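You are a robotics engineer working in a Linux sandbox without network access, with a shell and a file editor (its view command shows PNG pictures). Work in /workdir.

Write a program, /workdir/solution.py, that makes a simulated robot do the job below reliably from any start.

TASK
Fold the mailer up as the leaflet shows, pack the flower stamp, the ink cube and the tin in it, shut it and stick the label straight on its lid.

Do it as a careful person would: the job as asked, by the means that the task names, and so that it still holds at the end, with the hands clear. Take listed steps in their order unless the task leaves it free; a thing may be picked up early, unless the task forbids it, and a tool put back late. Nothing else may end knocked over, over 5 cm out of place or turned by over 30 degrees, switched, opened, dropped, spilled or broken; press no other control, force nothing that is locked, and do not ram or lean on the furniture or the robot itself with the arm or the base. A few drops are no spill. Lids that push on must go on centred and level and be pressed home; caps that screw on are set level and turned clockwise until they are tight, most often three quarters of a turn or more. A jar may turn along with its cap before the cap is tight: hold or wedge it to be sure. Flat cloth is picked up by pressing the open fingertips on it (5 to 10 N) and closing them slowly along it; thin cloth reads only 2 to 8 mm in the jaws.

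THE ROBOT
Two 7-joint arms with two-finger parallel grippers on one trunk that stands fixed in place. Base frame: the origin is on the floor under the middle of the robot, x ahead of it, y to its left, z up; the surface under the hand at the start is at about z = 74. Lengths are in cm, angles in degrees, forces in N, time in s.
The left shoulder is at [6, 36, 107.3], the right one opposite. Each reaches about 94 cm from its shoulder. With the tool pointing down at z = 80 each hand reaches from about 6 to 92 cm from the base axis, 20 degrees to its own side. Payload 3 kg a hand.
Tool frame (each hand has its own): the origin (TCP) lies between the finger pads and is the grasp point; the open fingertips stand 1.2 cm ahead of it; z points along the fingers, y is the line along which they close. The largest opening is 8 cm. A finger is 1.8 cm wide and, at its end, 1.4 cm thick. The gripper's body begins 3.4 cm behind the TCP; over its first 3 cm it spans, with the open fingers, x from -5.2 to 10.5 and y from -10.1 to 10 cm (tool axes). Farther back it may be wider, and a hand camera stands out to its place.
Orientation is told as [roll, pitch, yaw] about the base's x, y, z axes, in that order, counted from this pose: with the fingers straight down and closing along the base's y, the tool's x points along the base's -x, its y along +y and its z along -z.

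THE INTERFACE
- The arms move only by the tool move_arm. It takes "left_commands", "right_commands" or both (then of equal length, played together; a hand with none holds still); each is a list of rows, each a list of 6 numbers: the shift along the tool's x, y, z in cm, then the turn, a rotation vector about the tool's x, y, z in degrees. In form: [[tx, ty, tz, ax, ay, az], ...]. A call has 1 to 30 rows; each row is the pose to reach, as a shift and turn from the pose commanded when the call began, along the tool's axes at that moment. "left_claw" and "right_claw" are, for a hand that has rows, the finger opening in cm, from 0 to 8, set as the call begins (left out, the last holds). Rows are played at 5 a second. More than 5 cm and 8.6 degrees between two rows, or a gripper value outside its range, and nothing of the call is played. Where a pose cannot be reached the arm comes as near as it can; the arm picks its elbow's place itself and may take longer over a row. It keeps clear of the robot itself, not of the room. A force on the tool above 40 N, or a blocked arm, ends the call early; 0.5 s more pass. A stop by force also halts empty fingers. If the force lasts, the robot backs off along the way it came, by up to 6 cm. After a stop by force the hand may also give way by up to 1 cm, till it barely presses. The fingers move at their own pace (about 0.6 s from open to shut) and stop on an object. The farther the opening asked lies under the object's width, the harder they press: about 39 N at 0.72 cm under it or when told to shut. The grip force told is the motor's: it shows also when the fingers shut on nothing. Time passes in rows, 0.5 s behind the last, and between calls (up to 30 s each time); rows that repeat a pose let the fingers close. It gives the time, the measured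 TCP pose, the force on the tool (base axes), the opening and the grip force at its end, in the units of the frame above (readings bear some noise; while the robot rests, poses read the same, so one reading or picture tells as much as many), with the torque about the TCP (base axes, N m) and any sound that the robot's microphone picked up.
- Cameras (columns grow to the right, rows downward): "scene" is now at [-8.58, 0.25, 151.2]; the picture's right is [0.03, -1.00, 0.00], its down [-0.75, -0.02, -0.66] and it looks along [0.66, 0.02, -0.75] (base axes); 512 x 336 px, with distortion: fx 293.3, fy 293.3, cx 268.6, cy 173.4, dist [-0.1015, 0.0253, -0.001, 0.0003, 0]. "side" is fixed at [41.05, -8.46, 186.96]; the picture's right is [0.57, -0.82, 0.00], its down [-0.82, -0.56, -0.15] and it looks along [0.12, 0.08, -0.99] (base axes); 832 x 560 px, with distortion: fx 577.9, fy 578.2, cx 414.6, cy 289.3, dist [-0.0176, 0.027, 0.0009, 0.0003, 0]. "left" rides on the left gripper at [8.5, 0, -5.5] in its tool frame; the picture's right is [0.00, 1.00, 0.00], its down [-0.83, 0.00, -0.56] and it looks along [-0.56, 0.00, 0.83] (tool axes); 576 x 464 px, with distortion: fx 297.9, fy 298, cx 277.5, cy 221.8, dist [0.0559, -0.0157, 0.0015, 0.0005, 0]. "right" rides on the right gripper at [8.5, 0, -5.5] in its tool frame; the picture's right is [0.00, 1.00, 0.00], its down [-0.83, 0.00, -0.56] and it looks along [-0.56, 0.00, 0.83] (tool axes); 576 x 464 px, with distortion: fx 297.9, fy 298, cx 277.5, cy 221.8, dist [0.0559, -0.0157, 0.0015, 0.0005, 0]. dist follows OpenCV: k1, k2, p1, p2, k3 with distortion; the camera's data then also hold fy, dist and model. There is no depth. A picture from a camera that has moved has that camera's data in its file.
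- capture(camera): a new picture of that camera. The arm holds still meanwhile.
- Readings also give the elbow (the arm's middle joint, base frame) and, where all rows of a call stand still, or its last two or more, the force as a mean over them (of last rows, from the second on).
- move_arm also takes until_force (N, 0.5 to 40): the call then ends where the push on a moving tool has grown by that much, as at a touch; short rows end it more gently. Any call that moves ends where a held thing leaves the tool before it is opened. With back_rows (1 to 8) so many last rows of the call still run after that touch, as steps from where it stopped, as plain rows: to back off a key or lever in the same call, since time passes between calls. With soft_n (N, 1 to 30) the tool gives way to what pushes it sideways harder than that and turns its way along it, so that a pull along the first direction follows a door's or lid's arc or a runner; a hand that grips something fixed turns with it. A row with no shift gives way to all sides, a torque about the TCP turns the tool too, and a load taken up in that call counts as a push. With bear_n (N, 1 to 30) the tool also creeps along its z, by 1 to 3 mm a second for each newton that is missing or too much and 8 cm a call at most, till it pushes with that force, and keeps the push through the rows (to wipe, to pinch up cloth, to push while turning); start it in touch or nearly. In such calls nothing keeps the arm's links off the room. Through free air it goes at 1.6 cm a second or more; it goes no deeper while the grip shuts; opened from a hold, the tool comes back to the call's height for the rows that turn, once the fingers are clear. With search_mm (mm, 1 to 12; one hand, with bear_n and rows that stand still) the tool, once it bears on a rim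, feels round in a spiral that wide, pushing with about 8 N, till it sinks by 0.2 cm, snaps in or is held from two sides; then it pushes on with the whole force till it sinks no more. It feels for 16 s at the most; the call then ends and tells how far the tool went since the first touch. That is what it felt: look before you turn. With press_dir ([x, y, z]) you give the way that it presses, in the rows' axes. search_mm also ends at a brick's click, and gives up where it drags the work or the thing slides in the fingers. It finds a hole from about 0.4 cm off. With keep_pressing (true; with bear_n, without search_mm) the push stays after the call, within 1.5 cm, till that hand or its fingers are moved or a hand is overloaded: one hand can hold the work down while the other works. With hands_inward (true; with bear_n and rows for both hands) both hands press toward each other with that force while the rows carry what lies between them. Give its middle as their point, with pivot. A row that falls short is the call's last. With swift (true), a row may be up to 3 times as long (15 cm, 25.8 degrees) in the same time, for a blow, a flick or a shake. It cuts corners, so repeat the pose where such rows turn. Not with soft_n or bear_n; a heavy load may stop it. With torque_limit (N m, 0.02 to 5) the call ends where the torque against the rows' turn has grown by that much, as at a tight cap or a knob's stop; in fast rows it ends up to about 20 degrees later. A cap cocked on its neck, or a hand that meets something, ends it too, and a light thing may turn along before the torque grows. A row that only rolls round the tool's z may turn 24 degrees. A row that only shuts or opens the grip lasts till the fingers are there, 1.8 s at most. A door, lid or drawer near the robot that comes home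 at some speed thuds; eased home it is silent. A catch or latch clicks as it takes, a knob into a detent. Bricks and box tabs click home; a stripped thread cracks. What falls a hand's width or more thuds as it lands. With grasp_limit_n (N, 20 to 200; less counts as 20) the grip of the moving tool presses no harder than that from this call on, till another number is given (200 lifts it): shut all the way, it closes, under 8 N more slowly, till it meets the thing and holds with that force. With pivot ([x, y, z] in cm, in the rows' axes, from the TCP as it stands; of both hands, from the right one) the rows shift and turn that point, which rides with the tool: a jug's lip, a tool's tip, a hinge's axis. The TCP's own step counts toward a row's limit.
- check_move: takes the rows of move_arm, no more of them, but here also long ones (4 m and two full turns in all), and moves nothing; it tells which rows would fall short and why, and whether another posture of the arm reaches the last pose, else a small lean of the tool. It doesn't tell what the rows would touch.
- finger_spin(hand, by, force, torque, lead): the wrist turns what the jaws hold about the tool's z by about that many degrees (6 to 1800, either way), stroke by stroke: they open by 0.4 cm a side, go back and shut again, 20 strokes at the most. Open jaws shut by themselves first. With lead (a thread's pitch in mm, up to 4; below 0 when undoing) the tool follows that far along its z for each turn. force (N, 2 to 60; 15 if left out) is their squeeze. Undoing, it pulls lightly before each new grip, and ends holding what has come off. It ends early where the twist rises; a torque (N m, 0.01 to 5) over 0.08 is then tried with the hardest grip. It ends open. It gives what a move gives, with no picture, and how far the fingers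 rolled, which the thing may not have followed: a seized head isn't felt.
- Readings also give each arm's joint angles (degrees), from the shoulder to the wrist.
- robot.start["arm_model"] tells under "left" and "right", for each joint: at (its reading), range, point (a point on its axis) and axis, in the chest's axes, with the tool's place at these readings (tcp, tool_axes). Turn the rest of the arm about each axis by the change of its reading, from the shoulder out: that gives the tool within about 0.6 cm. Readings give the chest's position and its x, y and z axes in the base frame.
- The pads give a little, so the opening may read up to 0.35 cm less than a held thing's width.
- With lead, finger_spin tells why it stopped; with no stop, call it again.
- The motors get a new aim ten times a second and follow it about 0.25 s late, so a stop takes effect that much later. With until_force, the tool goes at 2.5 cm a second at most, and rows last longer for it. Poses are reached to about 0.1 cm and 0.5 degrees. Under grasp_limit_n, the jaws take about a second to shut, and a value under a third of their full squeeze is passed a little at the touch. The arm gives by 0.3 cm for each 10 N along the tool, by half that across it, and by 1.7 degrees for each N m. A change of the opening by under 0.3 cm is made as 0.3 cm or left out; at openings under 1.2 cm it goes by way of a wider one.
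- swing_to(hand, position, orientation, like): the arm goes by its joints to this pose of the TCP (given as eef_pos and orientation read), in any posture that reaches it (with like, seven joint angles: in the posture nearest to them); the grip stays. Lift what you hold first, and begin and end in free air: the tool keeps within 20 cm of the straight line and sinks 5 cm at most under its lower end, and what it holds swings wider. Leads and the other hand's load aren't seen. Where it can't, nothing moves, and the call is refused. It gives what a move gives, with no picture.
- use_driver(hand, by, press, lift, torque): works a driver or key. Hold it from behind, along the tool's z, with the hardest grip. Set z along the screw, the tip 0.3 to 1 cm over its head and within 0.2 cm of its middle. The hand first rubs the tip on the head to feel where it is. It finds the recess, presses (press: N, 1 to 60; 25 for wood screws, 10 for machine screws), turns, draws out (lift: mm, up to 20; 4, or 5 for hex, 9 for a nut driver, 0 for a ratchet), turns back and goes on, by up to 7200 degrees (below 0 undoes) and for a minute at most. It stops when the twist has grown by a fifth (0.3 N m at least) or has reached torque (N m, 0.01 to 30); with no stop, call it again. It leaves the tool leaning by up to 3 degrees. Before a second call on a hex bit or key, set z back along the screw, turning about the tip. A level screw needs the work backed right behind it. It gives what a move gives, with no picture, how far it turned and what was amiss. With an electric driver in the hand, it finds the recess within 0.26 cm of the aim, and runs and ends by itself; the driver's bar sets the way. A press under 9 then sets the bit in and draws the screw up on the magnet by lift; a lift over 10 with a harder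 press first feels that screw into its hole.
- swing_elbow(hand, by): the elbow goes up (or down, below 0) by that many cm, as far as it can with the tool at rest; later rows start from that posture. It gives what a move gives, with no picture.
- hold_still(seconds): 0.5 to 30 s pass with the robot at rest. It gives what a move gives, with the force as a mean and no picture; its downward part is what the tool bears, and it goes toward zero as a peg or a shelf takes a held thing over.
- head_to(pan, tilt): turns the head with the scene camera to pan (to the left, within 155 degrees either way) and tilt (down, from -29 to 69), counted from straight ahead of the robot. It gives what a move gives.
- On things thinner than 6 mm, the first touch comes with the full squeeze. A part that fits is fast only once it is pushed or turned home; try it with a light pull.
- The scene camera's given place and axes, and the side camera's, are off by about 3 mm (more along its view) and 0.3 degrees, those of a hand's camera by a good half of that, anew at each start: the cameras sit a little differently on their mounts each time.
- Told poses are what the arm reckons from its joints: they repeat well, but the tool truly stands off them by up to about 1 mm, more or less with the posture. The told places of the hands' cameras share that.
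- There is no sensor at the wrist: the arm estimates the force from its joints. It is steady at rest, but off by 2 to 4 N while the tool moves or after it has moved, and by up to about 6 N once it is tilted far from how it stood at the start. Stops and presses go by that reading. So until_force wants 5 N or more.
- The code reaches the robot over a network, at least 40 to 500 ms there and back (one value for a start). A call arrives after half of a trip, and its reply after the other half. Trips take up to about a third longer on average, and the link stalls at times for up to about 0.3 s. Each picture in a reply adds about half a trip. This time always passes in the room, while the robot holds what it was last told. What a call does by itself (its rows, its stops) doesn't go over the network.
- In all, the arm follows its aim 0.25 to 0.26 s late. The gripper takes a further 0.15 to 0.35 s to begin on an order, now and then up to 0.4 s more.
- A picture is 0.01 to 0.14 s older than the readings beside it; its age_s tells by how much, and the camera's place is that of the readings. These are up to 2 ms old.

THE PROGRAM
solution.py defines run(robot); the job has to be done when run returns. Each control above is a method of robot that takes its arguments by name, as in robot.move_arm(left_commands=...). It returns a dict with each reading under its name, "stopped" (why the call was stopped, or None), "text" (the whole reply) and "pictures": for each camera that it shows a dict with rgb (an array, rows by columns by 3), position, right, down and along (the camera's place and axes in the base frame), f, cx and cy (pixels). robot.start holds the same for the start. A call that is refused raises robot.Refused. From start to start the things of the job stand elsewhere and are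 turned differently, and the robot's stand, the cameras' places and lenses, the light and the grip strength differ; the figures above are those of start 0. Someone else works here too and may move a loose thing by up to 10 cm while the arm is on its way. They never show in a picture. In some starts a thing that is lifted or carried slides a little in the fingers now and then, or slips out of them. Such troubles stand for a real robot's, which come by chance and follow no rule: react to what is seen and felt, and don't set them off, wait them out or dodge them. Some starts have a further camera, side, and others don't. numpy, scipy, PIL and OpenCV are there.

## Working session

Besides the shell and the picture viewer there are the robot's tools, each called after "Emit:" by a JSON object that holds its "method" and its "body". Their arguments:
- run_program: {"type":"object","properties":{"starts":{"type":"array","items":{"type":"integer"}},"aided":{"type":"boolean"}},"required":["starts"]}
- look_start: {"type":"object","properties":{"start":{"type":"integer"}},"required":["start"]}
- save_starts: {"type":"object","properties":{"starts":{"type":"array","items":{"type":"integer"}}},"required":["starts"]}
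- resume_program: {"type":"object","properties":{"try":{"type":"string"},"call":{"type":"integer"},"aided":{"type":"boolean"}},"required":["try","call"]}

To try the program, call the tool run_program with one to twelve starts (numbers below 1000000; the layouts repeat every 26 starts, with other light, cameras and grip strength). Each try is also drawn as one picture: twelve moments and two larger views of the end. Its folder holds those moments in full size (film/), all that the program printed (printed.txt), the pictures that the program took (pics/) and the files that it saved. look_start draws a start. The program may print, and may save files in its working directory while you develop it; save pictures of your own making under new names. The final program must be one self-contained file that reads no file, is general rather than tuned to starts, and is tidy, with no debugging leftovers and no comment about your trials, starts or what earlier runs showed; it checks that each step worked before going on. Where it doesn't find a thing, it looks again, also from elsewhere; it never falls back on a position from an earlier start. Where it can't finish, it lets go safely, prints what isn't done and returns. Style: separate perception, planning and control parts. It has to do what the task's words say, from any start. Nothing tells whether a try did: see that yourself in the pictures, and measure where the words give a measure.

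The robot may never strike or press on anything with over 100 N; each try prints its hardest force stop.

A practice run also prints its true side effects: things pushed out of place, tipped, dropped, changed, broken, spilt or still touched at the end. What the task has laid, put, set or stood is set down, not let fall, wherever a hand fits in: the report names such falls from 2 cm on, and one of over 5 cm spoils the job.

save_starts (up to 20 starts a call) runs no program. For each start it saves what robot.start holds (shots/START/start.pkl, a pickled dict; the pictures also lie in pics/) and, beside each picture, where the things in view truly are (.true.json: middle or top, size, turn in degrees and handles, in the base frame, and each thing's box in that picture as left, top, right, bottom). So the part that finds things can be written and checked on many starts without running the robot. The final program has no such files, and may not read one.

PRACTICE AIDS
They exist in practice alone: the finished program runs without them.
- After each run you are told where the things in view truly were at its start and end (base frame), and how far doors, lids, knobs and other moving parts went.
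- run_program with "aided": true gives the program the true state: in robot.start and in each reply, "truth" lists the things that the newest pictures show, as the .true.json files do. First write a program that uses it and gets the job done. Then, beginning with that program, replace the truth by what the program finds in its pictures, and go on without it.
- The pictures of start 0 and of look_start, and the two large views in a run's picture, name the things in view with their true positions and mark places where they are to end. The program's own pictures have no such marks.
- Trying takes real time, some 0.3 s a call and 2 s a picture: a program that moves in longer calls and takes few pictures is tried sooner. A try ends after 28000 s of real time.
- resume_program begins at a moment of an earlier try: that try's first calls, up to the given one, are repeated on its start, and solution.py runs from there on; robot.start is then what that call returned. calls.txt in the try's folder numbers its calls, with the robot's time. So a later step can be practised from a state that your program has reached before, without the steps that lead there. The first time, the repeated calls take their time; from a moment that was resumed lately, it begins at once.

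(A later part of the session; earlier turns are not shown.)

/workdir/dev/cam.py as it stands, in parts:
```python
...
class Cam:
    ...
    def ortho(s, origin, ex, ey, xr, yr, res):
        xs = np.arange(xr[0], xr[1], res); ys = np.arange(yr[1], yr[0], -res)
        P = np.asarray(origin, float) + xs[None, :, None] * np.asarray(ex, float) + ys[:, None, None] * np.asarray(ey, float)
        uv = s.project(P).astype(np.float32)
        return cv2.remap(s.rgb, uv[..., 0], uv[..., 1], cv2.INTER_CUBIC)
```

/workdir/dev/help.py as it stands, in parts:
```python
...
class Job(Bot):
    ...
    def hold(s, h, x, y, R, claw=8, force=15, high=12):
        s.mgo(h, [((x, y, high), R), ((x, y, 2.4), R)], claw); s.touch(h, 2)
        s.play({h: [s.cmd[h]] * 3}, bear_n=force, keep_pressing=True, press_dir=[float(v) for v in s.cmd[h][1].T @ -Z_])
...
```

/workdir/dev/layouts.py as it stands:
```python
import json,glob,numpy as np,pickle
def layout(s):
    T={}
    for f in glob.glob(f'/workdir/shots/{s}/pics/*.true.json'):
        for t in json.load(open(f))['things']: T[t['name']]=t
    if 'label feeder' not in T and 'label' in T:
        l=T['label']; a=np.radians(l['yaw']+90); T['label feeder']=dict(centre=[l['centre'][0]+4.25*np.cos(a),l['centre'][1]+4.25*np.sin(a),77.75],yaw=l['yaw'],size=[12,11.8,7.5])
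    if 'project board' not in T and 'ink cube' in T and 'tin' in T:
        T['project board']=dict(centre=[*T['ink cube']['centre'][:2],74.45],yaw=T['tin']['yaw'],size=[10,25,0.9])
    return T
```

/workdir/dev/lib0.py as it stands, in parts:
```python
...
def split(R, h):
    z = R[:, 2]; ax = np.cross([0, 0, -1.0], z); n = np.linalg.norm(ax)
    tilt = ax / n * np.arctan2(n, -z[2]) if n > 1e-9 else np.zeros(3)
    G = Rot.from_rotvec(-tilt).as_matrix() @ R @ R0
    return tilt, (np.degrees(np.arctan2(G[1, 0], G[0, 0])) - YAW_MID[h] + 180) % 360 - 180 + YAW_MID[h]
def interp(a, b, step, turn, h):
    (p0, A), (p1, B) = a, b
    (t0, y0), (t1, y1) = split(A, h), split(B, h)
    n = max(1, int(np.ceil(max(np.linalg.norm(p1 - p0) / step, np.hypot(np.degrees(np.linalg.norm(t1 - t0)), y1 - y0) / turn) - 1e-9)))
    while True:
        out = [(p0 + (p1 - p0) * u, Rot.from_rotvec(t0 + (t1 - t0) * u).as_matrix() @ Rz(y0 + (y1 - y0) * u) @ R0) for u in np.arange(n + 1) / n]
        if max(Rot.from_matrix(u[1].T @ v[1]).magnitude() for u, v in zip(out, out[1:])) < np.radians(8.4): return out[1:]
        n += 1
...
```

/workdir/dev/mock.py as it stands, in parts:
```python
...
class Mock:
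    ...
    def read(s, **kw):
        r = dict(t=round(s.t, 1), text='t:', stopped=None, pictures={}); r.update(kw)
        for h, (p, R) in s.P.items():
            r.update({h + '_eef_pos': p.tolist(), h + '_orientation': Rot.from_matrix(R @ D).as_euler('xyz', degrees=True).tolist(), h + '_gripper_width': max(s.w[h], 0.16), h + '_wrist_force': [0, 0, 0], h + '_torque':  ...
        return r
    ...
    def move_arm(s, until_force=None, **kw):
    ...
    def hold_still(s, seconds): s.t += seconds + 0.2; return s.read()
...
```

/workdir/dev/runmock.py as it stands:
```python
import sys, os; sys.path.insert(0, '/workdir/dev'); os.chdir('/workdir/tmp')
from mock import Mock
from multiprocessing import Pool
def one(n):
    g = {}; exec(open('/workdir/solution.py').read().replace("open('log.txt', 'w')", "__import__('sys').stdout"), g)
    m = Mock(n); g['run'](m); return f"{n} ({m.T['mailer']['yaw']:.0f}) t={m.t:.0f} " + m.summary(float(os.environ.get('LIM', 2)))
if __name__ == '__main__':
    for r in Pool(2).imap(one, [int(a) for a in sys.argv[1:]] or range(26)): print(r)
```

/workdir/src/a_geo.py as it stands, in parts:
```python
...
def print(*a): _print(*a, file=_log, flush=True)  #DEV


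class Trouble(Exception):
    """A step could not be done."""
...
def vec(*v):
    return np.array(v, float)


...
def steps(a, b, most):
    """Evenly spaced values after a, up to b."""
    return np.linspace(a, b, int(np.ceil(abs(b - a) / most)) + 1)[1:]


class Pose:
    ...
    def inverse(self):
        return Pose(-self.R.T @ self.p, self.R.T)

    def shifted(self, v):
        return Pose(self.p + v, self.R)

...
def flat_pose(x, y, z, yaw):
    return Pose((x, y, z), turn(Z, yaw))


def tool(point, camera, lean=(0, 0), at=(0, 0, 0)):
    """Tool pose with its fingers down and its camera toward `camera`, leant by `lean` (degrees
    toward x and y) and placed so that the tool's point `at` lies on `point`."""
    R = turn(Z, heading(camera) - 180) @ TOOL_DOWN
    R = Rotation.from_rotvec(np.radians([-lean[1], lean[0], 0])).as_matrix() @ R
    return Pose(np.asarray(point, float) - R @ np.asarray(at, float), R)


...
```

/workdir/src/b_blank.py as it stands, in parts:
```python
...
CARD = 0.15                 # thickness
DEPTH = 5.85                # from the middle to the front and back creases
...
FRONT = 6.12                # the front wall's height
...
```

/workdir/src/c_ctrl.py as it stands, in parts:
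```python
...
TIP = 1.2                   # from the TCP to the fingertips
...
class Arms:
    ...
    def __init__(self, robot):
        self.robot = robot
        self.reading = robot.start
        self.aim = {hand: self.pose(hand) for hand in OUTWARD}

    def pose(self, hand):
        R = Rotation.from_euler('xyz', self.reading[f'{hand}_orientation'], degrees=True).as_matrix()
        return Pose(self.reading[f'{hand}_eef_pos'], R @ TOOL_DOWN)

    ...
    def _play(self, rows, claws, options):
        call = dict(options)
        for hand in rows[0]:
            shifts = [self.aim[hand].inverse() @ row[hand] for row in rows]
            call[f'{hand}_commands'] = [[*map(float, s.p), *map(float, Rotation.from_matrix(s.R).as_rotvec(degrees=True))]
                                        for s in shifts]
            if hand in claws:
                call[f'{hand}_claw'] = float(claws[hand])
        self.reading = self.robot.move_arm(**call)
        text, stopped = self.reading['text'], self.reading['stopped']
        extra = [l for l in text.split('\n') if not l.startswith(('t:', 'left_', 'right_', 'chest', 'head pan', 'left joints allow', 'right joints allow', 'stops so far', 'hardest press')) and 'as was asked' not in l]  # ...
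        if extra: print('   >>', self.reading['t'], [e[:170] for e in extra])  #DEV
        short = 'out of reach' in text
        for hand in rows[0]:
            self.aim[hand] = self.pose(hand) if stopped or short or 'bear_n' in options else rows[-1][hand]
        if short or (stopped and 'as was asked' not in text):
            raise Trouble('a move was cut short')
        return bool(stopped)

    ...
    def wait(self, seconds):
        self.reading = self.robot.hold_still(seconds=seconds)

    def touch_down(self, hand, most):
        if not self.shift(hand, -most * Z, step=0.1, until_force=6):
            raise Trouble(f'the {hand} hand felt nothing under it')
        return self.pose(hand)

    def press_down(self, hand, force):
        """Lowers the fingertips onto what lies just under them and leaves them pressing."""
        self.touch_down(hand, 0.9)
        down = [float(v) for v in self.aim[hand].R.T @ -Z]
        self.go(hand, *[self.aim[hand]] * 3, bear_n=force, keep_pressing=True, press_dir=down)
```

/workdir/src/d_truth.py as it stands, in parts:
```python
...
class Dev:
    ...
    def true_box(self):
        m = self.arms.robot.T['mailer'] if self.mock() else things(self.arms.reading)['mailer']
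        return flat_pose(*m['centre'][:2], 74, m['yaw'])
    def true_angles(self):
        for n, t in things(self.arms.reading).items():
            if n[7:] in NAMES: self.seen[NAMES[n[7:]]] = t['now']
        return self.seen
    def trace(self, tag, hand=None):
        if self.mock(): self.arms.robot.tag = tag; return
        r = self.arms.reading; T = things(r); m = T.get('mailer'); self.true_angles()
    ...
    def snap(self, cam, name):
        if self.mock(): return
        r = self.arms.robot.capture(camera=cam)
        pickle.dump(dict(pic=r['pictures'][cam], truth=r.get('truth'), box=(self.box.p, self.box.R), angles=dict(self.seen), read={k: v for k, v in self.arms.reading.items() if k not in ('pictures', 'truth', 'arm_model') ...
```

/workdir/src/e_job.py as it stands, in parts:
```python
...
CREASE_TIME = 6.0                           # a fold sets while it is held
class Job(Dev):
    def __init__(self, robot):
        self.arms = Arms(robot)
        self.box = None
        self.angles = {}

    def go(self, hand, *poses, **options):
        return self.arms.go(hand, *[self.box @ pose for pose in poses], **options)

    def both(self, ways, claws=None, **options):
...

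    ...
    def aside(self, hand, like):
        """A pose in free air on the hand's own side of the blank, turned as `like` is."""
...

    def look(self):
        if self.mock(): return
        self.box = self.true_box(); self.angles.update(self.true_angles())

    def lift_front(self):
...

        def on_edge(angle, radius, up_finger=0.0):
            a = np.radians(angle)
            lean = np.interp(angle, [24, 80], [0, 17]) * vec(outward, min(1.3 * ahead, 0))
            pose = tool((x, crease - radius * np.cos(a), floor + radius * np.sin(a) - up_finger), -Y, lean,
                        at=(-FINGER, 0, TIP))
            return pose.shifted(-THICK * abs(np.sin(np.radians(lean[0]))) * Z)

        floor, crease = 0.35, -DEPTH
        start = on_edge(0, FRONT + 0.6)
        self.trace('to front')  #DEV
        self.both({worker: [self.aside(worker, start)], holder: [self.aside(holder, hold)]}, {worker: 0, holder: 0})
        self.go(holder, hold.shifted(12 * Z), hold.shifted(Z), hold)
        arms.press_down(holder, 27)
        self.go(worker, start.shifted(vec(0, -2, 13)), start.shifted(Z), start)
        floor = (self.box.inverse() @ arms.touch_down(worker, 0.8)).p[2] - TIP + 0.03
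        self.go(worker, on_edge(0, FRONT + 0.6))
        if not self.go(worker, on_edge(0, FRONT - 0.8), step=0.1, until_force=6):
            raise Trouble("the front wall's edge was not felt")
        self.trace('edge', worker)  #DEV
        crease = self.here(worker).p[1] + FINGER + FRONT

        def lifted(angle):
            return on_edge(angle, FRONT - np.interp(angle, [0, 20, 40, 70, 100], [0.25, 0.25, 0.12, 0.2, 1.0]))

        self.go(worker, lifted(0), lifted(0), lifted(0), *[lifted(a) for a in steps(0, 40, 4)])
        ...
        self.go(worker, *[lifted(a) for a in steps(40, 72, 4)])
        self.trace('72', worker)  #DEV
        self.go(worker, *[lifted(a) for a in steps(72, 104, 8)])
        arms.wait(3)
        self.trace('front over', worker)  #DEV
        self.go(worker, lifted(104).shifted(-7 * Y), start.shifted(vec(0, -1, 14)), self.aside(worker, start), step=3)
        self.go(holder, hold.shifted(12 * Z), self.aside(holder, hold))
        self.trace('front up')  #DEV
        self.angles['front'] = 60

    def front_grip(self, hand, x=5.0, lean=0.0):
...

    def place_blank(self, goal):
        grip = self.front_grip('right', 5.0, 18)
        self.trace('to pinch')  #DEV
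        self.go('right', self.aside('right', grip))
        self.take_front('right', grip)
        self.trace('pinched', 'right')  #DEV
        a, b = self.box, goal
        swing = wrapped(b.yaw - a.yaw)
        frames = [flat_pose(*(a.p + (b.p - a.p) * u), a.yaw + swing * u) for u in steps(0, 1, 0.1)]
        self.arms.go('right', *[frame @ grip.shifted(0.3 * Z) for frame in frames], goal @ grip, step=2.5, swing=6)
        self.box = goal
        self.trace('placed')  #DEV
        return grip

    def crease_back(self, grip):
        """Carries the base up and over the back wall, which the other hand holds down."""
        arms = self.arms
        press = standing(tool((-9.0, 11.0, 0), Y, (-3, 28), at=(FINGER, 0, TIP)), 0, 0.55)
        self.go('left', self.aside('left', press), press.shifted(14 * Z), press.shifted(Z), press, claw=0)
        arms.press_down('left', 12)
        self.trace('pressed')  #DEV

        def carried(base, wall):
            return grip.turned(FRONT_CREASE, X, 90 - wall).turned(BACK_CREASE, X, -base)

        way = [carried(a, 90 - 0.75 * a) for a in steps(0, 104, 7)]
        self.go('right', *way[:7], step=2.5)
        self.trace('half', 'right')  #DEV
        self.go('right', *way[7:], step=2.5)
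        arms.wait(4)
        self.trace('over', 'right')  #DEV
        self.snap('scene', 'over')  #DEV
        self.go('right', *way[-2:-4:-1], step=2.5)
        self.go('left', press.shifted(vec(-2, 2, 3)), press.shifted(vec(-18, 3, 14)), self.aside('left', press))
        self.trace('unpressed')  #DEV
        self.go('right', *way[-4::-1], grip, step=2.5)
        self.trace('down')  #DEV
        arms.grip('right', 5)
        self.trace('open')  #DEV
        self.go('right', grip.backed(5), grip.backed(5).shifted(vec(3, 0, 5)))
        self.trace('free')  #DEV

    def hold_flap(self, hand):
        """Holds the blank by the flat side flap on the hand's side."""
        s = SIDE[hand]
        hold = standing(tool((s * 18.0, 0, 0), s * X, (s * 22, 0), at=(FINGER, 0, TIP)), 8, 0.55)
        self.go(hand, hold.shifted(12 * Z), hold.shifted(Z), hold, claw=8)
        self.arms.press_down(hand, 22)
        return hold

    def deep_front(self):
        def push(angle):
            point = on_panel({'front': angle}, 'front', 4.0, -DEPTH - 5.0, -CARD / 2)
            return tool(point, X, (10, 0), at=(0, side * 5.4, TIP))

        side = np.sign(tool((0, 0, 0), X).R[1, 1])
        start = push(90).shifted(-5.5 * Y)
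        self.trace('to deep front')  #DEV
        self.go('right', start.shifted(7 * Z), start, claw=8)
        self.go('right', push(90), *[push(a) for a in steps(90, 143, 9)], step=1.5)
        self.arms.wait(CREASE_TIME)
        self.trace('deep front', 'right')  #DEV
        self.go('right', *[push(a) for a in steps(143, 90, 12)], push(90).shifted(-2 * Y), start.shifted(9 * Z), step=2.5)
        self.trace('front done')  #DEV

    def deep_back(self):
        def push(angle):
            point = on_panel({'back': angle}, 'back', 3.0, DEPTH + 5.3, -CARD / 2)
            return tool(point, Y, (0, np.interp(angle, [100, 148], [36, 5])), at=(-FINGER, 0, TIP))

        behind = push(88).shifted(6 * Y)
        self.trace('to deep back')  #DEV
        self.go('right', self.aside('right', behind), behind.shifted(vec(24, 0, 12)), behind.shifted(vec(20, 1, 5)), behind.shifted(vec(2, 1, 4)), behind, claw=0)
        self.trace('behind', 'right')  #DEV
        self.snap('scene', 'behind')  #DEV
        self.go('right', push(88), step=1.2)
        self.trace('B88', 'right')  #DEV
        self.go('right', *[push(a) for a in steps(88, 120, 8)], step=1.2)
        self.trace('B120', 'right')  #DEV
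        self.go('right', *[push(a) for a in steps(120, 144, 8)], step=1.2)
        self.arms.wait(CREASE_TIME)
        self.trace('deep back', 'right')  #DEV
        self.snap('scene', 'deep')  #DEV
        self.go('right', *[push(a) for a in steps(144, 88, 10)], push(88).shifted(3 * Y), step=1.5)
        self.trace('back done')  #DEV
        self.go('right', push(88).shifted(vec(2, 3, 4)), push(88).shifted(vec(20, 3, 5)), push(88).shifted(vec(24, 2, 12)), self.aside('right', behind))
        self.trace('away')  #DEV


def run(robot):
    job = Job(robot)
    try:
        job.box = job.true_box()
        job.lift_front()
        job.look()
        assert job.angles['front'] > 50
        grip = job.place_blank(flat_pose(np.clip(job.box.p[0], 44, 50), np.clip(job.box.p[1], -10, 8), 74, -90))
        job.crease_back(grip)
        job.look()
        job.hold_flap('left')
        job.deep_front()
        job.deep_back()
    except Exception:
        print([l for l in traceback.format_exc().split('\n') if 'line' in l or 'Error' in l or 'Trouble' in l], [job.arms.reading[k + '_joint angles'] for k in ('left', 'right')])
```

Emit:
{"method": "run_program", "body": {"starts": [25], "aided": true}}

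```text
start 25: the program ran to its end; ended at 16 s after 6 calls; force stops 1, the hardest at 40 N; side effects: kit box is still touched; picture: runs/021_start25/film.png
truly, at the start (base frame, cm): mailer middle [50.1, -3.6, 74.1], turned -84.0 degrees; flower stamp middle [59.6, 36.7, 75.8], turned -58.0 degrees; mailer inside top [50.5, -3.5, 74.2], turned -84.0 degrees; ink cube middle [52.3, 32.8, 75.8], turned -68.0 degrees; tin middle [44.9, 29.0, 75.7], turned -62.0 degrees; label middle [55.3, -38.5, 81.5], turned -76.0 degrees; mailer right back ear middle [60.1, -13.5, 74.1], turned to 0.0 degrees (shut 90.0, open 0.0); mailer right lid wing middle [69.0, -11.6, 74.1], turned to 0.0 degrees (shut 90.0, open 0.0); label feeder middle [59.5, -37.5, 77.7], turned -76.0 degrees; mailer right inner wall middle [52.1, -21.8, 74.1], turned to 0.0 degrees (shut 90.0, open 0.0); mailer right wall top middle [51.8, -18.5, 74.1], turned to 0.0 degrees (shut 90.0, open 0.0); mailer right outer wall middle [51.4, -15.2, 74.1], turned to -0.0 degrees (shut 90.0, open 0.0); mailer back wall middle [59.0, -2.6, 74.1], turned to -0.0 degrees (shut 90.0, open 0.0); mailer lid middle [67.8, -1.6, 74.1], turned to -0.0 degrees (shut 90.0, open 0.0); project board middle [52.3, 32.8, 74.4], turned -62.0 degrees; mailer left inner wall middle [48.1, 14.6, 74.1], turned to 0.0 degrees (shut 90.0, open 0.0)
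truly, at the end (base frame, cm): mailer middle [50.1, -3.6, 74.1], turned -84.0 degrees; flower stamp middle [59.6, 36.7, 75.8], turned -58.0 degrees; mailer inside top [50.5, -3.5, 74.2], turned -84.0 degrees; ink cube middle [52.3, 32.8, 75.8], turned -68.0 degrees; tin middle [44.9, 29.0, 75.7], turned -62.0 degrees; label middle [55.3, -38.5, 81.5], turned -76.0 degrees; mailer back wall middle [59.0, -2.6, 74.1], turned to 0.0 degrees (shut 90.0, open 0.0); mailer front wall middle [41.3, -4.6, 74.1], turned to 0.0 degrees (shut 90.0, open 0.0); mailer right front ear middle [42.6, -15.4, 74.1], turned to 0.0 degrees (shut 90.0, open 0.0); mailer right outer wall middle [51.4, -15.2, 74.1], turned to 0.0 degrees (shut 90.0, open 0.0); mailer right back ear middle [60.1, -13.5, 74.1], turned to 0.0 degrees (shut 90.0, open 0.0); mailer left outer wall middle [48.8, 8.0, 74.1], turned to 0.0 degrees (shut 90.0, open 0.0); mailer left back ear middle [57.6, 8.3, 74.1], turned to 0.0 degrees (shut 90.0, open 0.0); mailer lid middle [67.8, -1.6, 74.1], turned to -0.0 degrees (shut 90.0, open 0.0); mailer right wall top middle [51.8, -18.5, 74.1], turned to -0.0 degrees (shut 90.0, open 0.0); mailer left wall top middle [48.5, 11.3, 74.1], turned to -0.0 degrees (shut 90.0, open 0.0)
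truly, parts that move: mailer right back ear turns from 90 (shut) to 0 (open) degrees: 0 at the start, 0 to 0 on the way, 0 at the end; mailer right lid wing turns from 90 (shut) to 0 (open) degrees: 0 at the start, 0 to 0 on the way, 0 at the end; mailer right inner wall turns from 90 (shut) to 0 (open) degrees: 0 at the start, 0 to 0 on the way, 0 at the end; mailer right wall top turns from 90 (shut) to 0 (open) degrees: 0 at the start, 0 to 0 on the way, -0 at the end; mailer right outer wall turns from 90 (shut) to 0 (open) degrees: -0 at the start, -0 to -0 on the way, 0 at the end; mailer back wall turns from 90 (shut) to 0 (open) degrees: -0 at the start, -0 to -0 on the way, 0 at the end; mailer lid turns from 90 (shut) to 0 (open) degrees: -0 at the start, -0 to -0 on the way, -0 at the end; mailer left inner wall turns from 90 (shut) to 0 (open) degrees: 0 at the start, 0 to 0 on the way, 0 at the end
```

```bash
cd /workdir && ./L 1 400
```

```text
/workdir/runs/021_start25 03:12:51
0 to front: (50.1,-3.6,0.1 -84 0) 
   >> 16.2 ['stopped in row 5 (right hand): the force on the tool passed its limit at 40 N (the readings are from after the stop); the commanded pose is now the measured one']
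['  File "solution.py", line 479, in run', '  File "solution.py", line 351, in lift_front', '  File "solution.py", line 255, in touch_down', '  File "solution.py", line 246, in shift', '  File "solution.py", line 243, in go', '  File "solution.py", line 219, in move', '  File "solution.py", line 239, in _play', "    raise Trouble('a move was cut short')", '<run_path>.Trouble: a move was cut short'
```

```bash
cd /workdir && python3 - <<'E'
s=open('src/c_ctrl.py').read()
s=s.replace("if short or (stopped and 'as was asked' not in text):","if short or (stopped and 'until_force' not in options):")
s=s.replace("step=0.1, until_force=6","step=0.04, until_force=5")
s=s.replace("self.touch_down(hand, 0.9)","self.touch_down(hand, 0.6)")
open('src/c_ctrl.py','w').write(s)
s=open('src/e_job.py').read()
s=s.replace("0, 0.5)","0, 0.36)").replace(", 0.55)",", 0.38)").replace("floor, crease = 0.35,","floor, crease = 0.22,")
s=s.replace('''        self.go(holder, hold.shifted(12 * Z), hold.shifted(Z), hold)
        arms.press_down(holder, 27)
        self.go(worker, start.shifted(vec(0, -2, 13)), start.shifted(Z), start)
        floor = (self.box.inverse() @ arms.touch_down(worker, 0.8)).p[2] - TIP + 0.03
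        self.go(worker, on_edge(0, FRONT + 0.6))
''','''        self.both({worker: [start.shifted(vec(0, -2, 13)), start.shifted(Z), start],
                   holder: [hold.shifted(12 * Z), hold.shifted(Z), hold]})
        floor = (self.box.inverse() @ arms.touch_down(worker, 0.6)).p[2] - TIP + 0.03
        self.trace('floor', worker)  #DEV
        self.go(worker, on_edge(0, FRONT + 0.6))
        arms.press_down(holder, 27)
''')
open('src/e_job.py','w').write(s)
E
./build
```

```text
(no output)
```

Emit:
{"method": "run_program", "body": {"starts": [25], "aided": true}}

```text
start 25: the program ran to its end; ended at 117 s after 46 calls; force stops 0; side effects: kit box left inner is still touched; picture: runs/022_start25/film.png
truly, at the start (base frame, cm): mailer middle [50.1, -3.6, 74.1], turned -84.0 degrees; flower stamp middle [59.6, 36.7, 75.8], turned -58.0 degrees; mailer inside top [50.5, -3.5, 74.2], turned -84.0 degrees; ink cube middle [52.3, 32.8, 75.8], turned -68.0 degrees; tin middle [44.9, 29.0, 75.7], turned -62.0 degrees; label middle [55.3, -38.5, 81.5], turned -76.0 degrees; mailer right back ear middle [60.1, -13.5, 74.1], turned to 0.0 degrees (shut 90.0, open 0.0); mailer right lid wing middle [69.0, -11.6, 74.1], turned to 0.0 degrees (shut 90.0, open 0.0); label feeder middle [59.5, -37.5, 77.7], turned -76.0 degrees; mailer right inner wall middle [52.1, -21.8, 74.1], turned to 0.0 degrees (shut 90.0, open 0.0); mailer right wall top middle [51.8, -18.5, 74.1], turned to 0.0 degrees (shut 90.0, open 0.0); mailer right outer wall middle [51.4, -15.2, 74.1], turned to -0.0 degrees (shut 90.0, open 0.0); mailer back wall middle [59.0, -2.6, 74.1], turned to -0.0 degrees (shut 90.0, open 0.0); mailer lid middle [67.8,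 -1.6, 74.1], turned to -0.0 degrees (shut 90.0, open 0.0); project board middle [52.3, 32.8, 74.4], turned -62.0 degrees; mailer left inner wall middle [48.1, 14.6, 74.1], turned to 0.0 degrees (shut 90.0, open 0.0)
truly, at the end (base frame, cm): mailer middle [48.8, -3.6, 74.1], turned -84.0 degrees; flower stamp middle [59.6, 36.7, 75.8], turned -58.0 degrees; mailer inside top [49.2, -3.6, 74.2], turned -84.0 degrees; ink cube middle [52.3, 32.8, 75.8], turned -68.0 degrees; tin middle [44.9, 29.0, 75.7], turned -62.0 degrees; label middle [55.3, -38.5, 81.5], turned -76.0 degrees; mailer left inner wall middle [47.0, 14.6, 74.1], turned to 0.8 degrees (shut 90.0, open 0.0); mailer left wall top middle [47.3, 11.4, 74.1], turned to -0.8 degrees (shut 90.0, open 0.0); mailer left outer wall middle [47.7, 8.0, 74.1], turned to -0.0 degrees (shut 90.0, open 0.0); mailer left front ear middle [39.9, 6.5, 76.2], turned to -0.0 degrees (shut 90.0, open 0.0); mailer left back ear middle [56.5, 8.2, 74.1], turned to 0.0 degrees (shut 90.0, open 0.0); mailer front wall middle [40.9, -4.4, 76.3], turned to 45.5 degrees (shut 90.0, open 0.0); project board middle [52.3, 32.8, 74.4], turned -62.0 degrees; mailer left lid wing middle [65.7, 8.3, 74.1], turned to 0.8 degrees (shut 90.0, open 0.0); mailer back wall middle [57.8, -2.7, 74.1], turned to -0.0 degrees (shut 90.0, open 0.0); label feeder middle [59.5, -37.5, 77.7], turned -76.0 degrees
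truly, parts that move: mailer right back ear turns from 90 (shut) to 0 (open) degrees: 0 at the start, 0 to 0 on the way, 0 at the end; mailer right lid wing turns from 90 (shut) to 0 (open) degrees: 0 at the start, 0 to 0 on the way, 0 at the end; mailer right inner wall turns from 90 (shut) to 0 (open) degrees: 0 at the start, 0 to 0 on the way, -0 at the end; mailer right wall top turns from 90 (shut) to 0 (open) degrees: 0 at the start, 0 to 0 on the way, -0 at the end; mailer right outer wall turns from 90 (shut) to 0 (open) degrees: -0 at the start, -0 to 0.1 on the way, 0 at the end; mailer back wall turns from 90 (shut) to 0 (open) degrees: -0 at the start, -0.1 to -0 on the way, -0 at the end; mailer lid turns from 90 (shut) to 0 (open) degrees: -0 at the start, -0 to 0.2 on the way, 0 at the end; mailer left inner wall turns from 90 (shut) to 0 (open) degrees: 0 at the start, 0 to 0.8 on the way, 0.8 at the end
```

```bash
cd /workdir && ./L 1 400
```

```text
/workdir/runs/022_start25 03:17:37
0 to front: (50.1,-3.6,0.1 -84 0) 
10 floor: (50.1,-3.6,0.1 -84 0)  | r p=[  5.03 -13.54   1.23] F=[ 0.   0.  -0.4] w=0.0 q=[ 27  23   7 150 -25   7  53]
18 edge: (50.1,-3.6,0.1 -84 0)  | r p=[  5.04 -12.86   1.31] F=[-1.1 -1.7 -0.8] w=0.0 q=[ 25  23   8 149 -24   7  51]
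21 40: (50.2,-3.6,0.1 -83 0) F=36 | r p=[  5.11 -11.59   5.02] F=[-2.2 -6.1  2.8] w=0.0 q=[ 11  18  21 152 -15   8  40]
23 72: (50.2,-3.6,0.1 -83 0) F=68 | r p=[ 5.3  -8.73  7.06] F=[  0.9 -11.2  19.7] w=0.0 q=[-11  20  40 152  -7   4  27]
28 front over: (50.2,-3.6,0.1 -83 0) F=105 | r p=[ 5.39 -5.61  5.66] F=[ 0.7 -1.2 -3.8] w=0.0 q=[-12  26  38 146  -8   4  24]
35 front up: (50.2,-3.6,0.1 -83 0) 
35 to pinch: (50.2,-3.6,0.1 -83 0) 
43 pinched: (50.2,-3.6,0.1 -83 0) F=46 | r p=[ 5.05 -5.85  4.95] F=[-0.6  1.2 -0.7] w=0.0 q=[ -4  26  34 142  14   8 -85]
46 placed: (50.2,-3.6,0.1 -83 0) F=46
52 pressed: (50.2,-3.6,0.1 -83 0) F=46
54 half: (50.2,-3.6,0.1 -83 0) F=46 | r p=[ 5.08 -0.85 13.59] F=[ 0.   0.7 -3.5] w=0.0 q=[-10  17  38 133  17  36 -76]
61 over: (50.3,-3.6,0.1 -83 0)  | r p=[ 5.09 10.89 15.77] F=[-1.2  0.2 -0.2] w=0.0 q=[ -7  37  31  98   8  66 -68]
66 unpressed: (50.3,-3.5,0.1 -83 0) F=46
69 down: (50.3,-3.5,0.1 -83 0) F=46
70 open: (48.8,-3.6,0.1 -84 0) F=45
72 free: (48.8,-3.6,0.1 -84 0) F=45
79 to deep front: (48.8,-3.6,0.1 -84 0) F=46
90 deep front: (48.8,-3.6,0.1 -84 0) F=46 | r p=[ 4.27 -7.34  4.22] F=[-0.1 -1.3 -0.1] w=7.97 q=[  5  23  26 147  -7   7 -58]
93 front done: (48.8,-3.6,0.1 -84 0) F=46
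93 to deep back: (48.8,-3.6,0.1 -84 0) F=46
99 behind: (48.8,-3.6,0.1 -84 0)  | r p=[ 3.06 13.52  5.65] F=[-1.3  0.5 -1.5] w=0.0 q=[   6   66   32   60  -15   92 -151]
101 B88: (48.8,-3.6,0.1 -84 0)  | r p=[3.08 7.52 5.76] F=[-2.1  2.9 -1.1] w=0.0 q=[   0   55   35   84  -14   81 -148]
102 B120: (48.8,-3.6,0.1 -84 0) F=46 | r p=[3.05 4.55 5.36] F=[ 0.9  1.1 -1.2] w=0.0 q=[  -3   45   36  104  -18   60 -144]
110 deep back: (48.8,-3.6,0.1 -84 0) F=46 | r p=[3.05 2.64 4.25] F=[-0.7  0.7 -3.5] w=0.0 q=[  -2   37   33  120  -27   37 -136]
112 back done: (48.8,-3.6,0.1 -84 0) 
116 away: (48.8,-3.6,0.1 -84 0) F=46
```

```bash
cd /workdir && python3 - <<'E'
s=open('src/e_job.py').read()
s=s[:s.index("def run(robot)")]
s=s.replace("self.box = self.true_box(); self.angles.update(self.true_angles())","self.box = self.true_box()")
s=s.replace("self.angles = {}","self.angles = {'front': 60}").replace("        self.angles['front'] = 60\n","")
s=s.replace("[0, 20, 40, 70, 100], [0.25, 0.25, 0.12, 0.2, 1.0]","[0, 20, 40, 70, 100], [0.25, 0.25, 0.1, 0.0, 1.0]")
s=s.replace("        return grip\n\n    def crease_back(self, grip):","        self.crease_back(grip)\n\n    def crease_back(self, grip):")
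s=s.replace("def place_blank(self, goal):\n","def place_blank(self):\n        goal = flat_pose(np.clip(self.box.p[0], 44, 50), np.clip(self.box.p[1], -10, 8), 74, -90)\n")
open('src/e_job.py','w').write(s.rstrip()+'\n')
open('src/z_run.py','w').write('''

def run(robot):
    job = Job(robot)
    try:
        job.box = job.true_box()
        for stage in STAGES:
            print('==', stage, 'call', job.arms.calls)
            job.look()
            eval('job.' + stage + ('' if stage.endswith(')') else '()'))
    except Exception:
        print([l.strip()[20:] if 'line' in l else l for l in traceback.format_exc().split('\\n') if 'line' in l or 'Error' in l or 'Trouble' in l], [job.arms.reading[k + '_joint angles'] for k in ('left', 'right')])
    print('== end call', job.arms.calls)
''')
s=open('src/c_ctrl.py').read()
s=s.replace("        self.reading = robot.start\n","        self.reading = robot.start\n        self.calls = 0  #DEV\n")
s=s.replace("        self.reading = self.robot.move_arm(**call)\n","        self.reading = self.robot.move_arm(**call)\n        self.calls += 1  #DEV\n")
s=s.replace("        self.reading = self.robot.hold_still(seconds=seconds)\n","        self.reading = self.robot.hold_still(seconds=seconds)\n        self.calls += 1  #DEV\n")
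open('src/c_ctrl.py','w').write(s)
s=open('src/d_truth.py').read()
s=s.replace("r = self.arms.robot.capture(camera=cam)\n","r = self.arms.robot.capture(camera=cam); self.arms.calls += 1\n")
open('src/d_truth.py','w').write(s)
open('build','w').write('''#!/bin/bash
cd /workdir; cat src/a_geo.py src/b_blank.py src/c_ctrl.py src/d_truth.py src/e_job.py src/z_run.py > solution.py
python3 -c "import sys; print('STAGES =', sys.argv[1:])" "$@" >> solution.py
''')
E
sed -i "s/print('==', stage/job.mock() or print('==', stage/; s/    print('== end/    job.mock() or print('== end/" src/z_run.py
./build place_blank "hold_flap('left')" deep_front deep_back; grep -n " 3[45]\.[0-9] s" runs/022_start25/calls.txt
```

```text
13:13 35.2 s move_arm
```

Emit:
{"method": "resume_program", "body": {"try": "runs/022_start25", "call": 13, "aided": true}}

```text
start 25: the program ran to its end; ended at 78 s after 18 calls; force stops 1, the hardest at 40 N; side effects: kit box left inner is still touched; picture: runs/023_start25/film.png
truly, at the start (base frame, cm): mailer middle [50.1, -3.6, 74.1], turned -84.0 degrees; flower stamp middle [59.6, 36.7, 75.8], turned -58.0 degrees; mailer inside top [50.5, -3.5, 74.2], turned -84.0 degrees; ink cube middle [52.3, 32.8, 75.8], turned -68.0 degrees; tin middle [44.9, 29.0, 75.7], turned -62.0 degrees; label middle [55.3, -38.5, 81.5], turned -76.0 degrees; mailer right back ear middle [60.1, -13.5, 74.1], turned to 0.0 degrees (shut 90.0, open 0.0); mailer right lid wing middle [69.0, -11.6, 74.1], turned to 0.0 degrees (shut 90.0, open 0.0); label feeder middle [59.5, -37.5, 77.7], turned -76.0 degrees; mailer right inner wall middle [52.1, -21.8, 74.1], turned to 0.0 degrees (shut 90.0, open 0.0); mailer right wall top middle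 [51.8, -18.5, 74.1], turned to 0.0 degrees (shut 90.0, open 0.0); mailer right outer wall middle [51.4, -15.2, 74.1], turned to -0.0 degrees (shut 90.0, open 0.0); mailer back wall middle [59.0, -2.6, 74.1], turned to -0.0 degrees (shut 90.0, open 0.0); mailer lid middle [67.8, -1.6, 74.1], turned to -0.0 degrees (shut 90.0, open 0.0); project board middle [52.3, 32.8, 74.4], turned -62.0 degrees; mailer left inner wall middle [48.1, 14.6, 74.1], turned to 0.0 degrees (shut 90.0, open 0.0)
truly, at the end (base frame, cm): mailer middle [51.8, -3.3, 74.1], turned -87.0 degrees; flower stamp middle [59.6, 36.7, 75.8], turned -58.0 degrees; mailer inside top [52.2, -3.3, 74.2], turned -87.0 degrees; ink cube middle [52.3, 32.8, 75.8], turned -68.0 degrees; tin middle [44.9, 29.0, 75.7], turned -62.0 degrees; label middle [55.3, -38.5, 81.5], turned -76.0 degrees; mailer left inner wall middle [50.8, 15.0, 74.1], turned to 0.5 degrees (shut 90.0, open 0.0); mailer left wall top middle [50.9, 11.7, 74.1], turned to -0.5 degrees (shut 90.0, open 0.0); mailer left outer wall middle [51.1, 8.4, 74.1], turned to 0.0 degrees (shut 90.0, open 0.0); mailer left front ear middle [43.2, 7.2, 76.1], turned to 0.0 degrees (shut 90.0, open 0.0); mailer left back ear middle [59.1, 8.0, 76.2], turned to 0.2 degrees (shut 90.0, open 0.0); mailer right front ear middle [44.4, -14.7, 76.1], turned to -0.0 degrees (shut 90.0, open 0.0); mailer front wall middle [43.7, -3.8, 76.2], turned to 43.9 degrees (shut 90.0, open 0.0); mailer right outer wall middle [52.4, -15.0, 74.1], turned to 0.3 degrees (shut 90.0, open 0.0); mailer left lid wing middle [65.7, 7.5, 82.5], turned to 0.7 degrees (shut 90.0, open 0.0); mailer right wall top middle [52.6, -18.3, 74.1], turned to -0.0 degrees (shut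 90.0, open 0.0)
truly, parts that move: mailer right back ear turns from 90 (shut) to 0 (open) degrees: 0 at the start, 0 to 0.1 on the way, 0.1 at the end; mailer right lid wing turns from 90 (shut) to 0 (open) degrees: 0 at the start, 0 to 0.1 on the way, 0.1 at the end; mailer right inner wall turns from 90 (shut) to 0 (open) degrees: 0 at the start, 0 to 0 on the way, -0 at the end; mailer right wall top turns from 90 (shut) to 0 (open) degrees: 0 at the start, 0 to 0 on the way, -0 at the end; mailer right outer wall turns from 90 (shut) to 0 (open) degrees: -0 at the start, -0 to 0.4 on the way, 0.3 at the end; mailer back wall turns from 90 (shut) to 0 (open) degrees: -0 at the start, -0.2 to 100.9 on the way, 44 at the end; mailer lid turns from 90 (shut) to 0 (open) degrees: -0 at the start, -0.4 to 3.7 on the way, -0.4 at the end; mailer left inner wall turns from 90 (shut) to 0 (open) degrees: 0 at the start, 0 to 0.5 on the way, 0.5 at the end
```

```bash
cd /workdir && ./L 1 400
```

```text
/workdir/runs/023_start25 03:21:37
== place_blank call 0
35 to pinch: (50.2,-3.6,0.1 -83 0) 
43 pinched: (48.4,-3.8,0.1 -83 0) F=87 | r p=[ 5.12 -5.31  5.7 ] F=[-1.6  6.1 17. ] w=0.18 q=[ -4  22  38 148  26   4 -93]
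46 placed: (50.0,-3.6,0.1 -90 0) F=91
53 pressed: (50.1,-3.6,0.1 -90 0) F=89
55 half: (52.0,-3.6,4.7 -89 46) F=56 B=42 lid=4 | r p=[ 5.2  -0.81 14.37] F=[ 1.   0.7 -1.1] w=0.16 q=[ -4  15  32 133  22  38 -79]
62 over: (57.3,-3.6,5.8 -89 101) F=15 B=101 | r p=[ 5.11 10.87 16.65] F=[-2.   1.   0.8] w=0.16 q=[ -2  35  25  97  12  68 -71]
67 unpressed: (57.8,-3.7,6.4 -90 69) F=43 B=66
70 down: (50.2,-3.5,0.1 -90 0) F=89 B=43
72 open: (51.8,-3.3,0.4 -87 3) F=44 B=44
73 free: (51.7,-3.3,0.1 -87 0) F=44 B=44
== hold_flap('left') call 17
   >> 77.6 ['stopped in row 17 (left hand): the force on the tool passed its limit at 40 N (the readings are from after the stop); the commanded pose is now the measured one']
['line 486, in run', 'e 1, in <module>', 'line 436, in hold_flap', 'line 313, in go', 'line 245, in go', 'line 220, in move', 'line 241, in _play', "    raise Trouble('a move was cut short')", '<run_path>.Trouble: a move was cut short'] [[25.9, 29.2, 1.2, 132.8, 70.5, 19.5, -127.9], [-15.7, -0.1, 45.8, 151.0, 40.2, 24.9, -96.2]]
== end call 18
```

```bash
cd /workdir && python3 - <<'E'
import sys; sys.path.insert(0,'dev')
from layouts import layout
from cam import Cam
import numpy as np, pickle, cv2
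print(layout(20)['leaflet'])
ims=[]
for s in (7,16,19,23,20,13,22,24):
    S=pickle.load(open(f'shots/{s}/start.pkl','rb'))
    im=Cam(S['pictures']['scene']).ortho((0,0,74),(0,-1,0),(1,0,0),(-60,60),(15,105),0.3)
    im=im.copy()
    for x in range(20,105,10):
        r=int((105-x)/0.3); im[r,::4]=(0,0,255); cv2.putText(im,str(x),(2,r),0,0.4,(255,0,0))
    cv2.putText(im,f'start {s}',(300,290),0,0.6,(255,255,0),2)
    ims.append(im)
cv2.imwrite('tmp/o.png',np.vstack([np.hstack(ims[:4]),np.hstack(ims[4:])])[...,::-1])
E
```

```text
{'name': 'leaflet', 'centre': [88.6, -4.4, 87.3], 'size': [42.0, 19.3, 26.5], 'yaw': -79.0, 'tilt': 0, 'foot_top_z': [74.0, 100.5], 'box': [-31, 267, 214, 470]}
```

View /workdir/tmp/o.png

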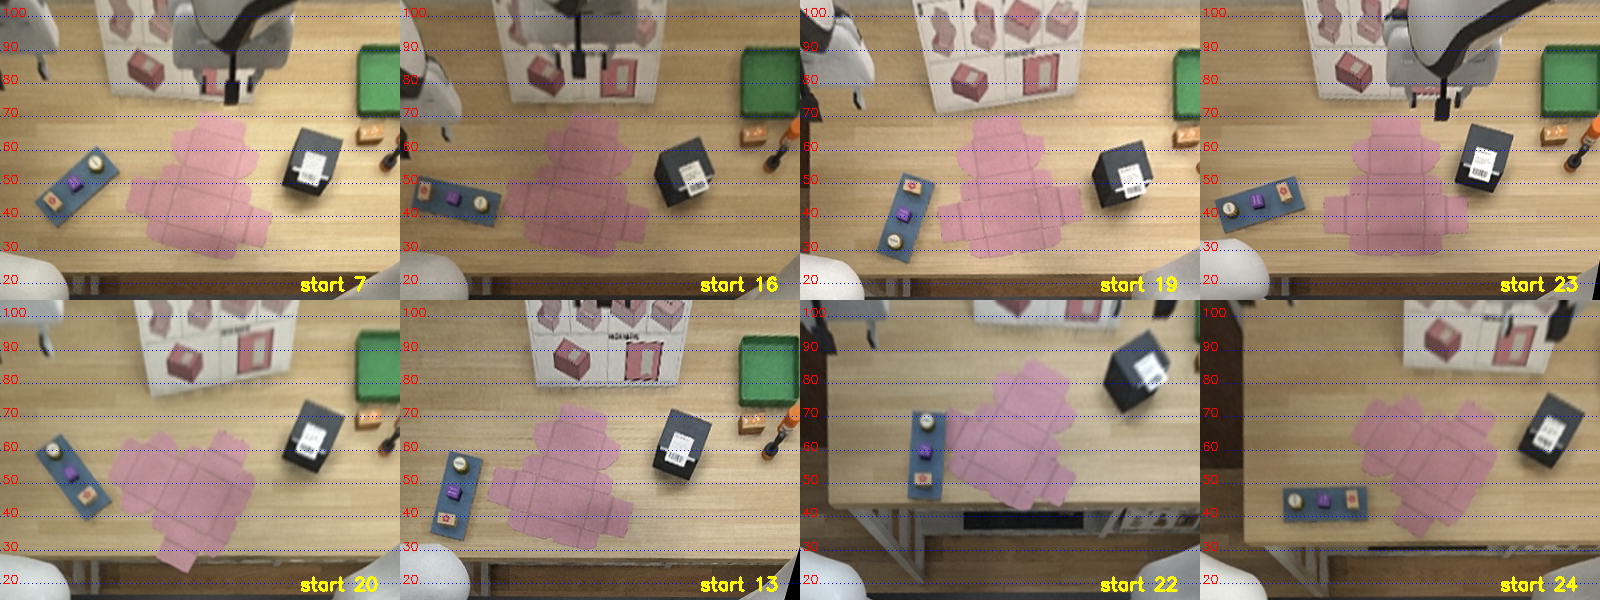

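```bash
cd /workdir && python3 - <<'E'
s=open('src/c_ctrl.py').read()
a=s.index("    def touch_down"); 
s=s[:a]+'''    def touch_down(self, hand):
        """From a centimetre over a surface, lowers the hand ever more slowly till it touches."""
        drops = [0.3, 0.5, 0.65, *np.arange(0.75, 1.4, 0.04)]
        if not self.go(hand, *[self.aim[hand].shifted(-drop * Z) for drop in drops], until_force=5):
            raise Trouble(f'the {hand} hand felt nothing under it')
        return self.pose(hand)

    def press_down(self, hand, force):
        """Lowers the fingertips onto what lies a centimetre under them and leaves them pressing."""
        self.touch_down(hand)
        down = [float(v) for v in self.aim[hand].R.T @ -Z]
        self.go(hand, *[self.aim[hand]] * 3, bear_n=force, keep_pressing=True, press_dir=down)
'''
open('src/c_ctrl.py','w').write(s)
s=open('src/e_job.py').read()
s=s.replace("0, 0.36)","0, CARD + 1)").replace(", 0.38)",", CARD + 1)").replace("floor, crease = 0.22,","floor, crease = 1.0,")
s=s.replace("start.shifted(Z), start]","start]").replace("hold.shifted(Z), hold","hold").replace("press.shifted(Z), press","press").replace("touch_down(worker, 0.6)","touch_down(worker)")
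s=s.replace("tool((-9.0, 11.0, 0), Y, (-3, 28)","tool((-9.0, 11.5, 0), Y, (-3, 33)")
s=s.replace("carried(a, 90 - 0.75 * a) for a in steps(0, 104, 7)","carried(a, 90 - 0.7 * a) for a in steps(0, 116, 7)").replace("arms.wait(4)","arms.wait(CREASE_TIME)")
s=s.replace("way[-2:-4:-1]","way[-2:-6:-1]").replace("way[-4::-1], grip","way[-6::-1], grip")
s=s.replace("tool((s * 18.0, 0, 0), s * X, (s * 22, 0)","tool((s * 18.8, 0, 0), s * X, (s * 15, 0)")
s=s.replace('''        arms.grip('right', 5)
''','''        self.go('right', *[grip.shifted(-d * Y) for d in (0, 0.3, 0.7, 1.0, 1.0)], claw=7)
        grip = grip.shifted(-Y)
''')
a=s.index("    def deep_front"); b=s.index("    def deep_back")
s=s[:a]+'''    def deep_front(self):
        def push(angle):
            a = np.radians(angle)
            radius, under = np.interp(angle, [70, 100], [FRONT, 5.0]), np.interp(angle, [70, 100], [1.1, 0])
            return tool((4.0, -DEPTH - radius * np.cos(a), radius * np.sin(a) - under + CARD), X, (10, 0), at=(0, side * 5.4, TIP))

        side = np.sign(tool((0, 0, 0), X).R[1, 1])
        start = push(25).shifted(-0.7 * Y)
        self.trace('to deep front')  #DEV
        self.go('right', start.shifted(9 * Z), start, claw=8)
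        self.go('right', *[push(a) for a in steps(25, 143, 9)], step=1.5)
        self.arms.wait(CREASE_TIME)
        self.trace('deep front', 'right')  #DEV
        self.go('right', *[push(a) for a in steps(143, 100, 12)], push(100).shifted(-3 * Y), push(100).shifted(vec(0, -3, 9)), step=2.5)
        self.trace('front done')  #DEV

'''+s[b:]
a=s.index("        behind = push(88)"); b=s.index("        self.trace('behind'")
s=s[:a]+'''        behind = push(88).shifted(10 * Y)
        self.trace('to deep back')  #DEV
        self.go('right', self.aside('right', behind), behind.shifted(vec(24, 2, 10)), behind.shifted(vec(20, 3, 3.5)),
                behind.shifted(vec(4, 3, 3)), behind, claw=0)
'''+s[b:]
open('src/e_job.py','w').write(s)
E
./build place_blank "hold_flap('left')" deep_front deep_back; OMP_NUM_THREADS=1 python3 dev/runmock.py 25
```

```text
25 (-84) t=91 placed:l.table 1.6; free:l.board 1.3; to deep back:r.reach 1.4
```

Emit:
{"method": "resume_program", "body": {"try": "runs/022_start25", "call": 13, "aided": true}}

```text
start 25: the program ran to its end; ended at 105 s after 25 calls; force stops 0; side effects: kit box left inner is still touched; picture: runs/024_start25/film.png
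truly, at the start (base frame, cm): mailer middle [50.1, -3.6, 74.1], turned -84.0 degrees; flower stamp middle [59.6, 36.7, 75.8], turned -58.0 degrees; mailer inside top [50.5, -3.5, 74.2], turned -84.0 degrees; ink cube middle [52.3, 32.8, 75.8], turned -68.0 degrees; tin middle [44.9, 29.0, 75.7], turned -62.0 degrees; label middle [55.3, -38.5, 81.5], turned -76.0 degrees; mailer right back ear middle [60.1, -13.5, 74.1], turned to 0.0 degrees (shut 90.0, open 0.0); mailer right lid wing middle [69.0, -11.6, 74.1], turned to 0.0 degrees (shut 90.0, open 0.0); label feeder middle [59.5, -37.5, 77.7], turned -76.0 degrees; mailer right inner wall middle [52.1, -21.8, 74.1], turned to 0.0 degrees (shut 90.0, open 0.0); mailer right wall top middle [51.8, -18.5, 74.1], turned to 0.0 degrees (shut 90.0, open 0.0); mailer right outer wall middle [51.4, -15.2, 74.1], turned to -0.0 degrees (shut 90.0, open 0.0); mailer back wall middle [59.0, -2.6, 74.1], turned to -0.0 degrees (shut 90.0, open 0.0); mailer lid middle [67.8, -1.6, 74.1], turned to -0.0 degrees (shut 90.0, open 0.0); project board middle [52.3, 32.8, 74.4], turned -62.0 degrees; mailer left inner wall middle [48.1, 14.6, 74.1], turned to 0.0 degrees (shut 90.0, open 0.0)
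truly, at the end (base frame, cm): mailer middle [51.7, -3.3, 74.1], turned -88.0 degrees; flower stamp middle [59.6, 36.7, 75.8], turned -58.0 degrees; mailer inside top [52.1, -3.2, 74.2], turned -88.0 degrees; ink cube middle [52.3, 32.8, 75.8], turned -68.0 degrees; tin middle [44.9, 29.0, 75.7], turned -62.0 degrees; label middle [55.3, -38.5, 81.5], turned -76.0 degrees; mailer left inner wall middle [51.0, 15.0, 74.1], turned to 0.6 degrees (shut 90.0, open 0.0); mailer left wall top middle [51.1, 11.8, 74.1], turned to -0.6 degrees (shut 90.0, open 0.0); mailer left outer wall middle [51.2, 8.4, 74.1], turned to -0.0 degrees (shut 90.0, open 0.0); mailer left front ear middle [44.9, 7.4, 77.0], turned to -0.1 degrees (shut 90.0, open 0.0); mailer left back ear middle [59.1, 8.0, 76.3], turned to 0.6 degrees (shut 90.0, open 0.0); mailer right lid wing middle [66.1, -12.8, 83.0], turned to 0.3 degrees (shut 90.0, open 0.0); project board middle [52.3, 32.8, 74.4], turned -62.0 degrees; mailer left lid wing middle [65.3, 7.4, 83.1], turned to 1.3 degrees (shut 90.0, open 0.0); label feeder middle [59.5, -37.5, 77.7], turned -76.0 degrees; mailer front wall middle [45.3, -3.5, 77.1], turned to 80.0 degrees (shut 90.0, open 0.0)
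truly, parts that move: mailer right back ear turns from 90 (shut) to 0 (open) degrees: 0 at the start, 0 to 0.2 on the way, 0.2 at the end; mailer right lid wing turns from 90 (shut) to 0 (open) degrees: 0 at the start, 0 to 0.3 on the way, 0.3 at the end; mailer right inner wall turns from 90 (shut) to 0 (open) degrees: 0 at the start, 0 to 0 on the way, -0 at the end; mailer right wall top turns from 90 (shut) to 0 (open) degrees: 0 at the start, 0 to 0 on the way, -0 at the end; mailer right outer wall turns from 90 (shut) to 0 (open) degrees: -0 at the start, -0.1 to 0.3 on the way, 0 at the end; mailer back wall turns from 90 (shut) to 0 (open) degrees: -0 at the start, -0.2 to 106.2 on the way, 47.7 at the end; mailer lid turns from 90 (shut) to 0 (open) degrees: -0 at the start, -0 to 3.1 on the way, 0.2 at the end; mailer left inner wall turns from 90 (shut) to 0 (open) degrees: 0 at the start, 0 to 0.6 on the way, 0.6 at the end
```

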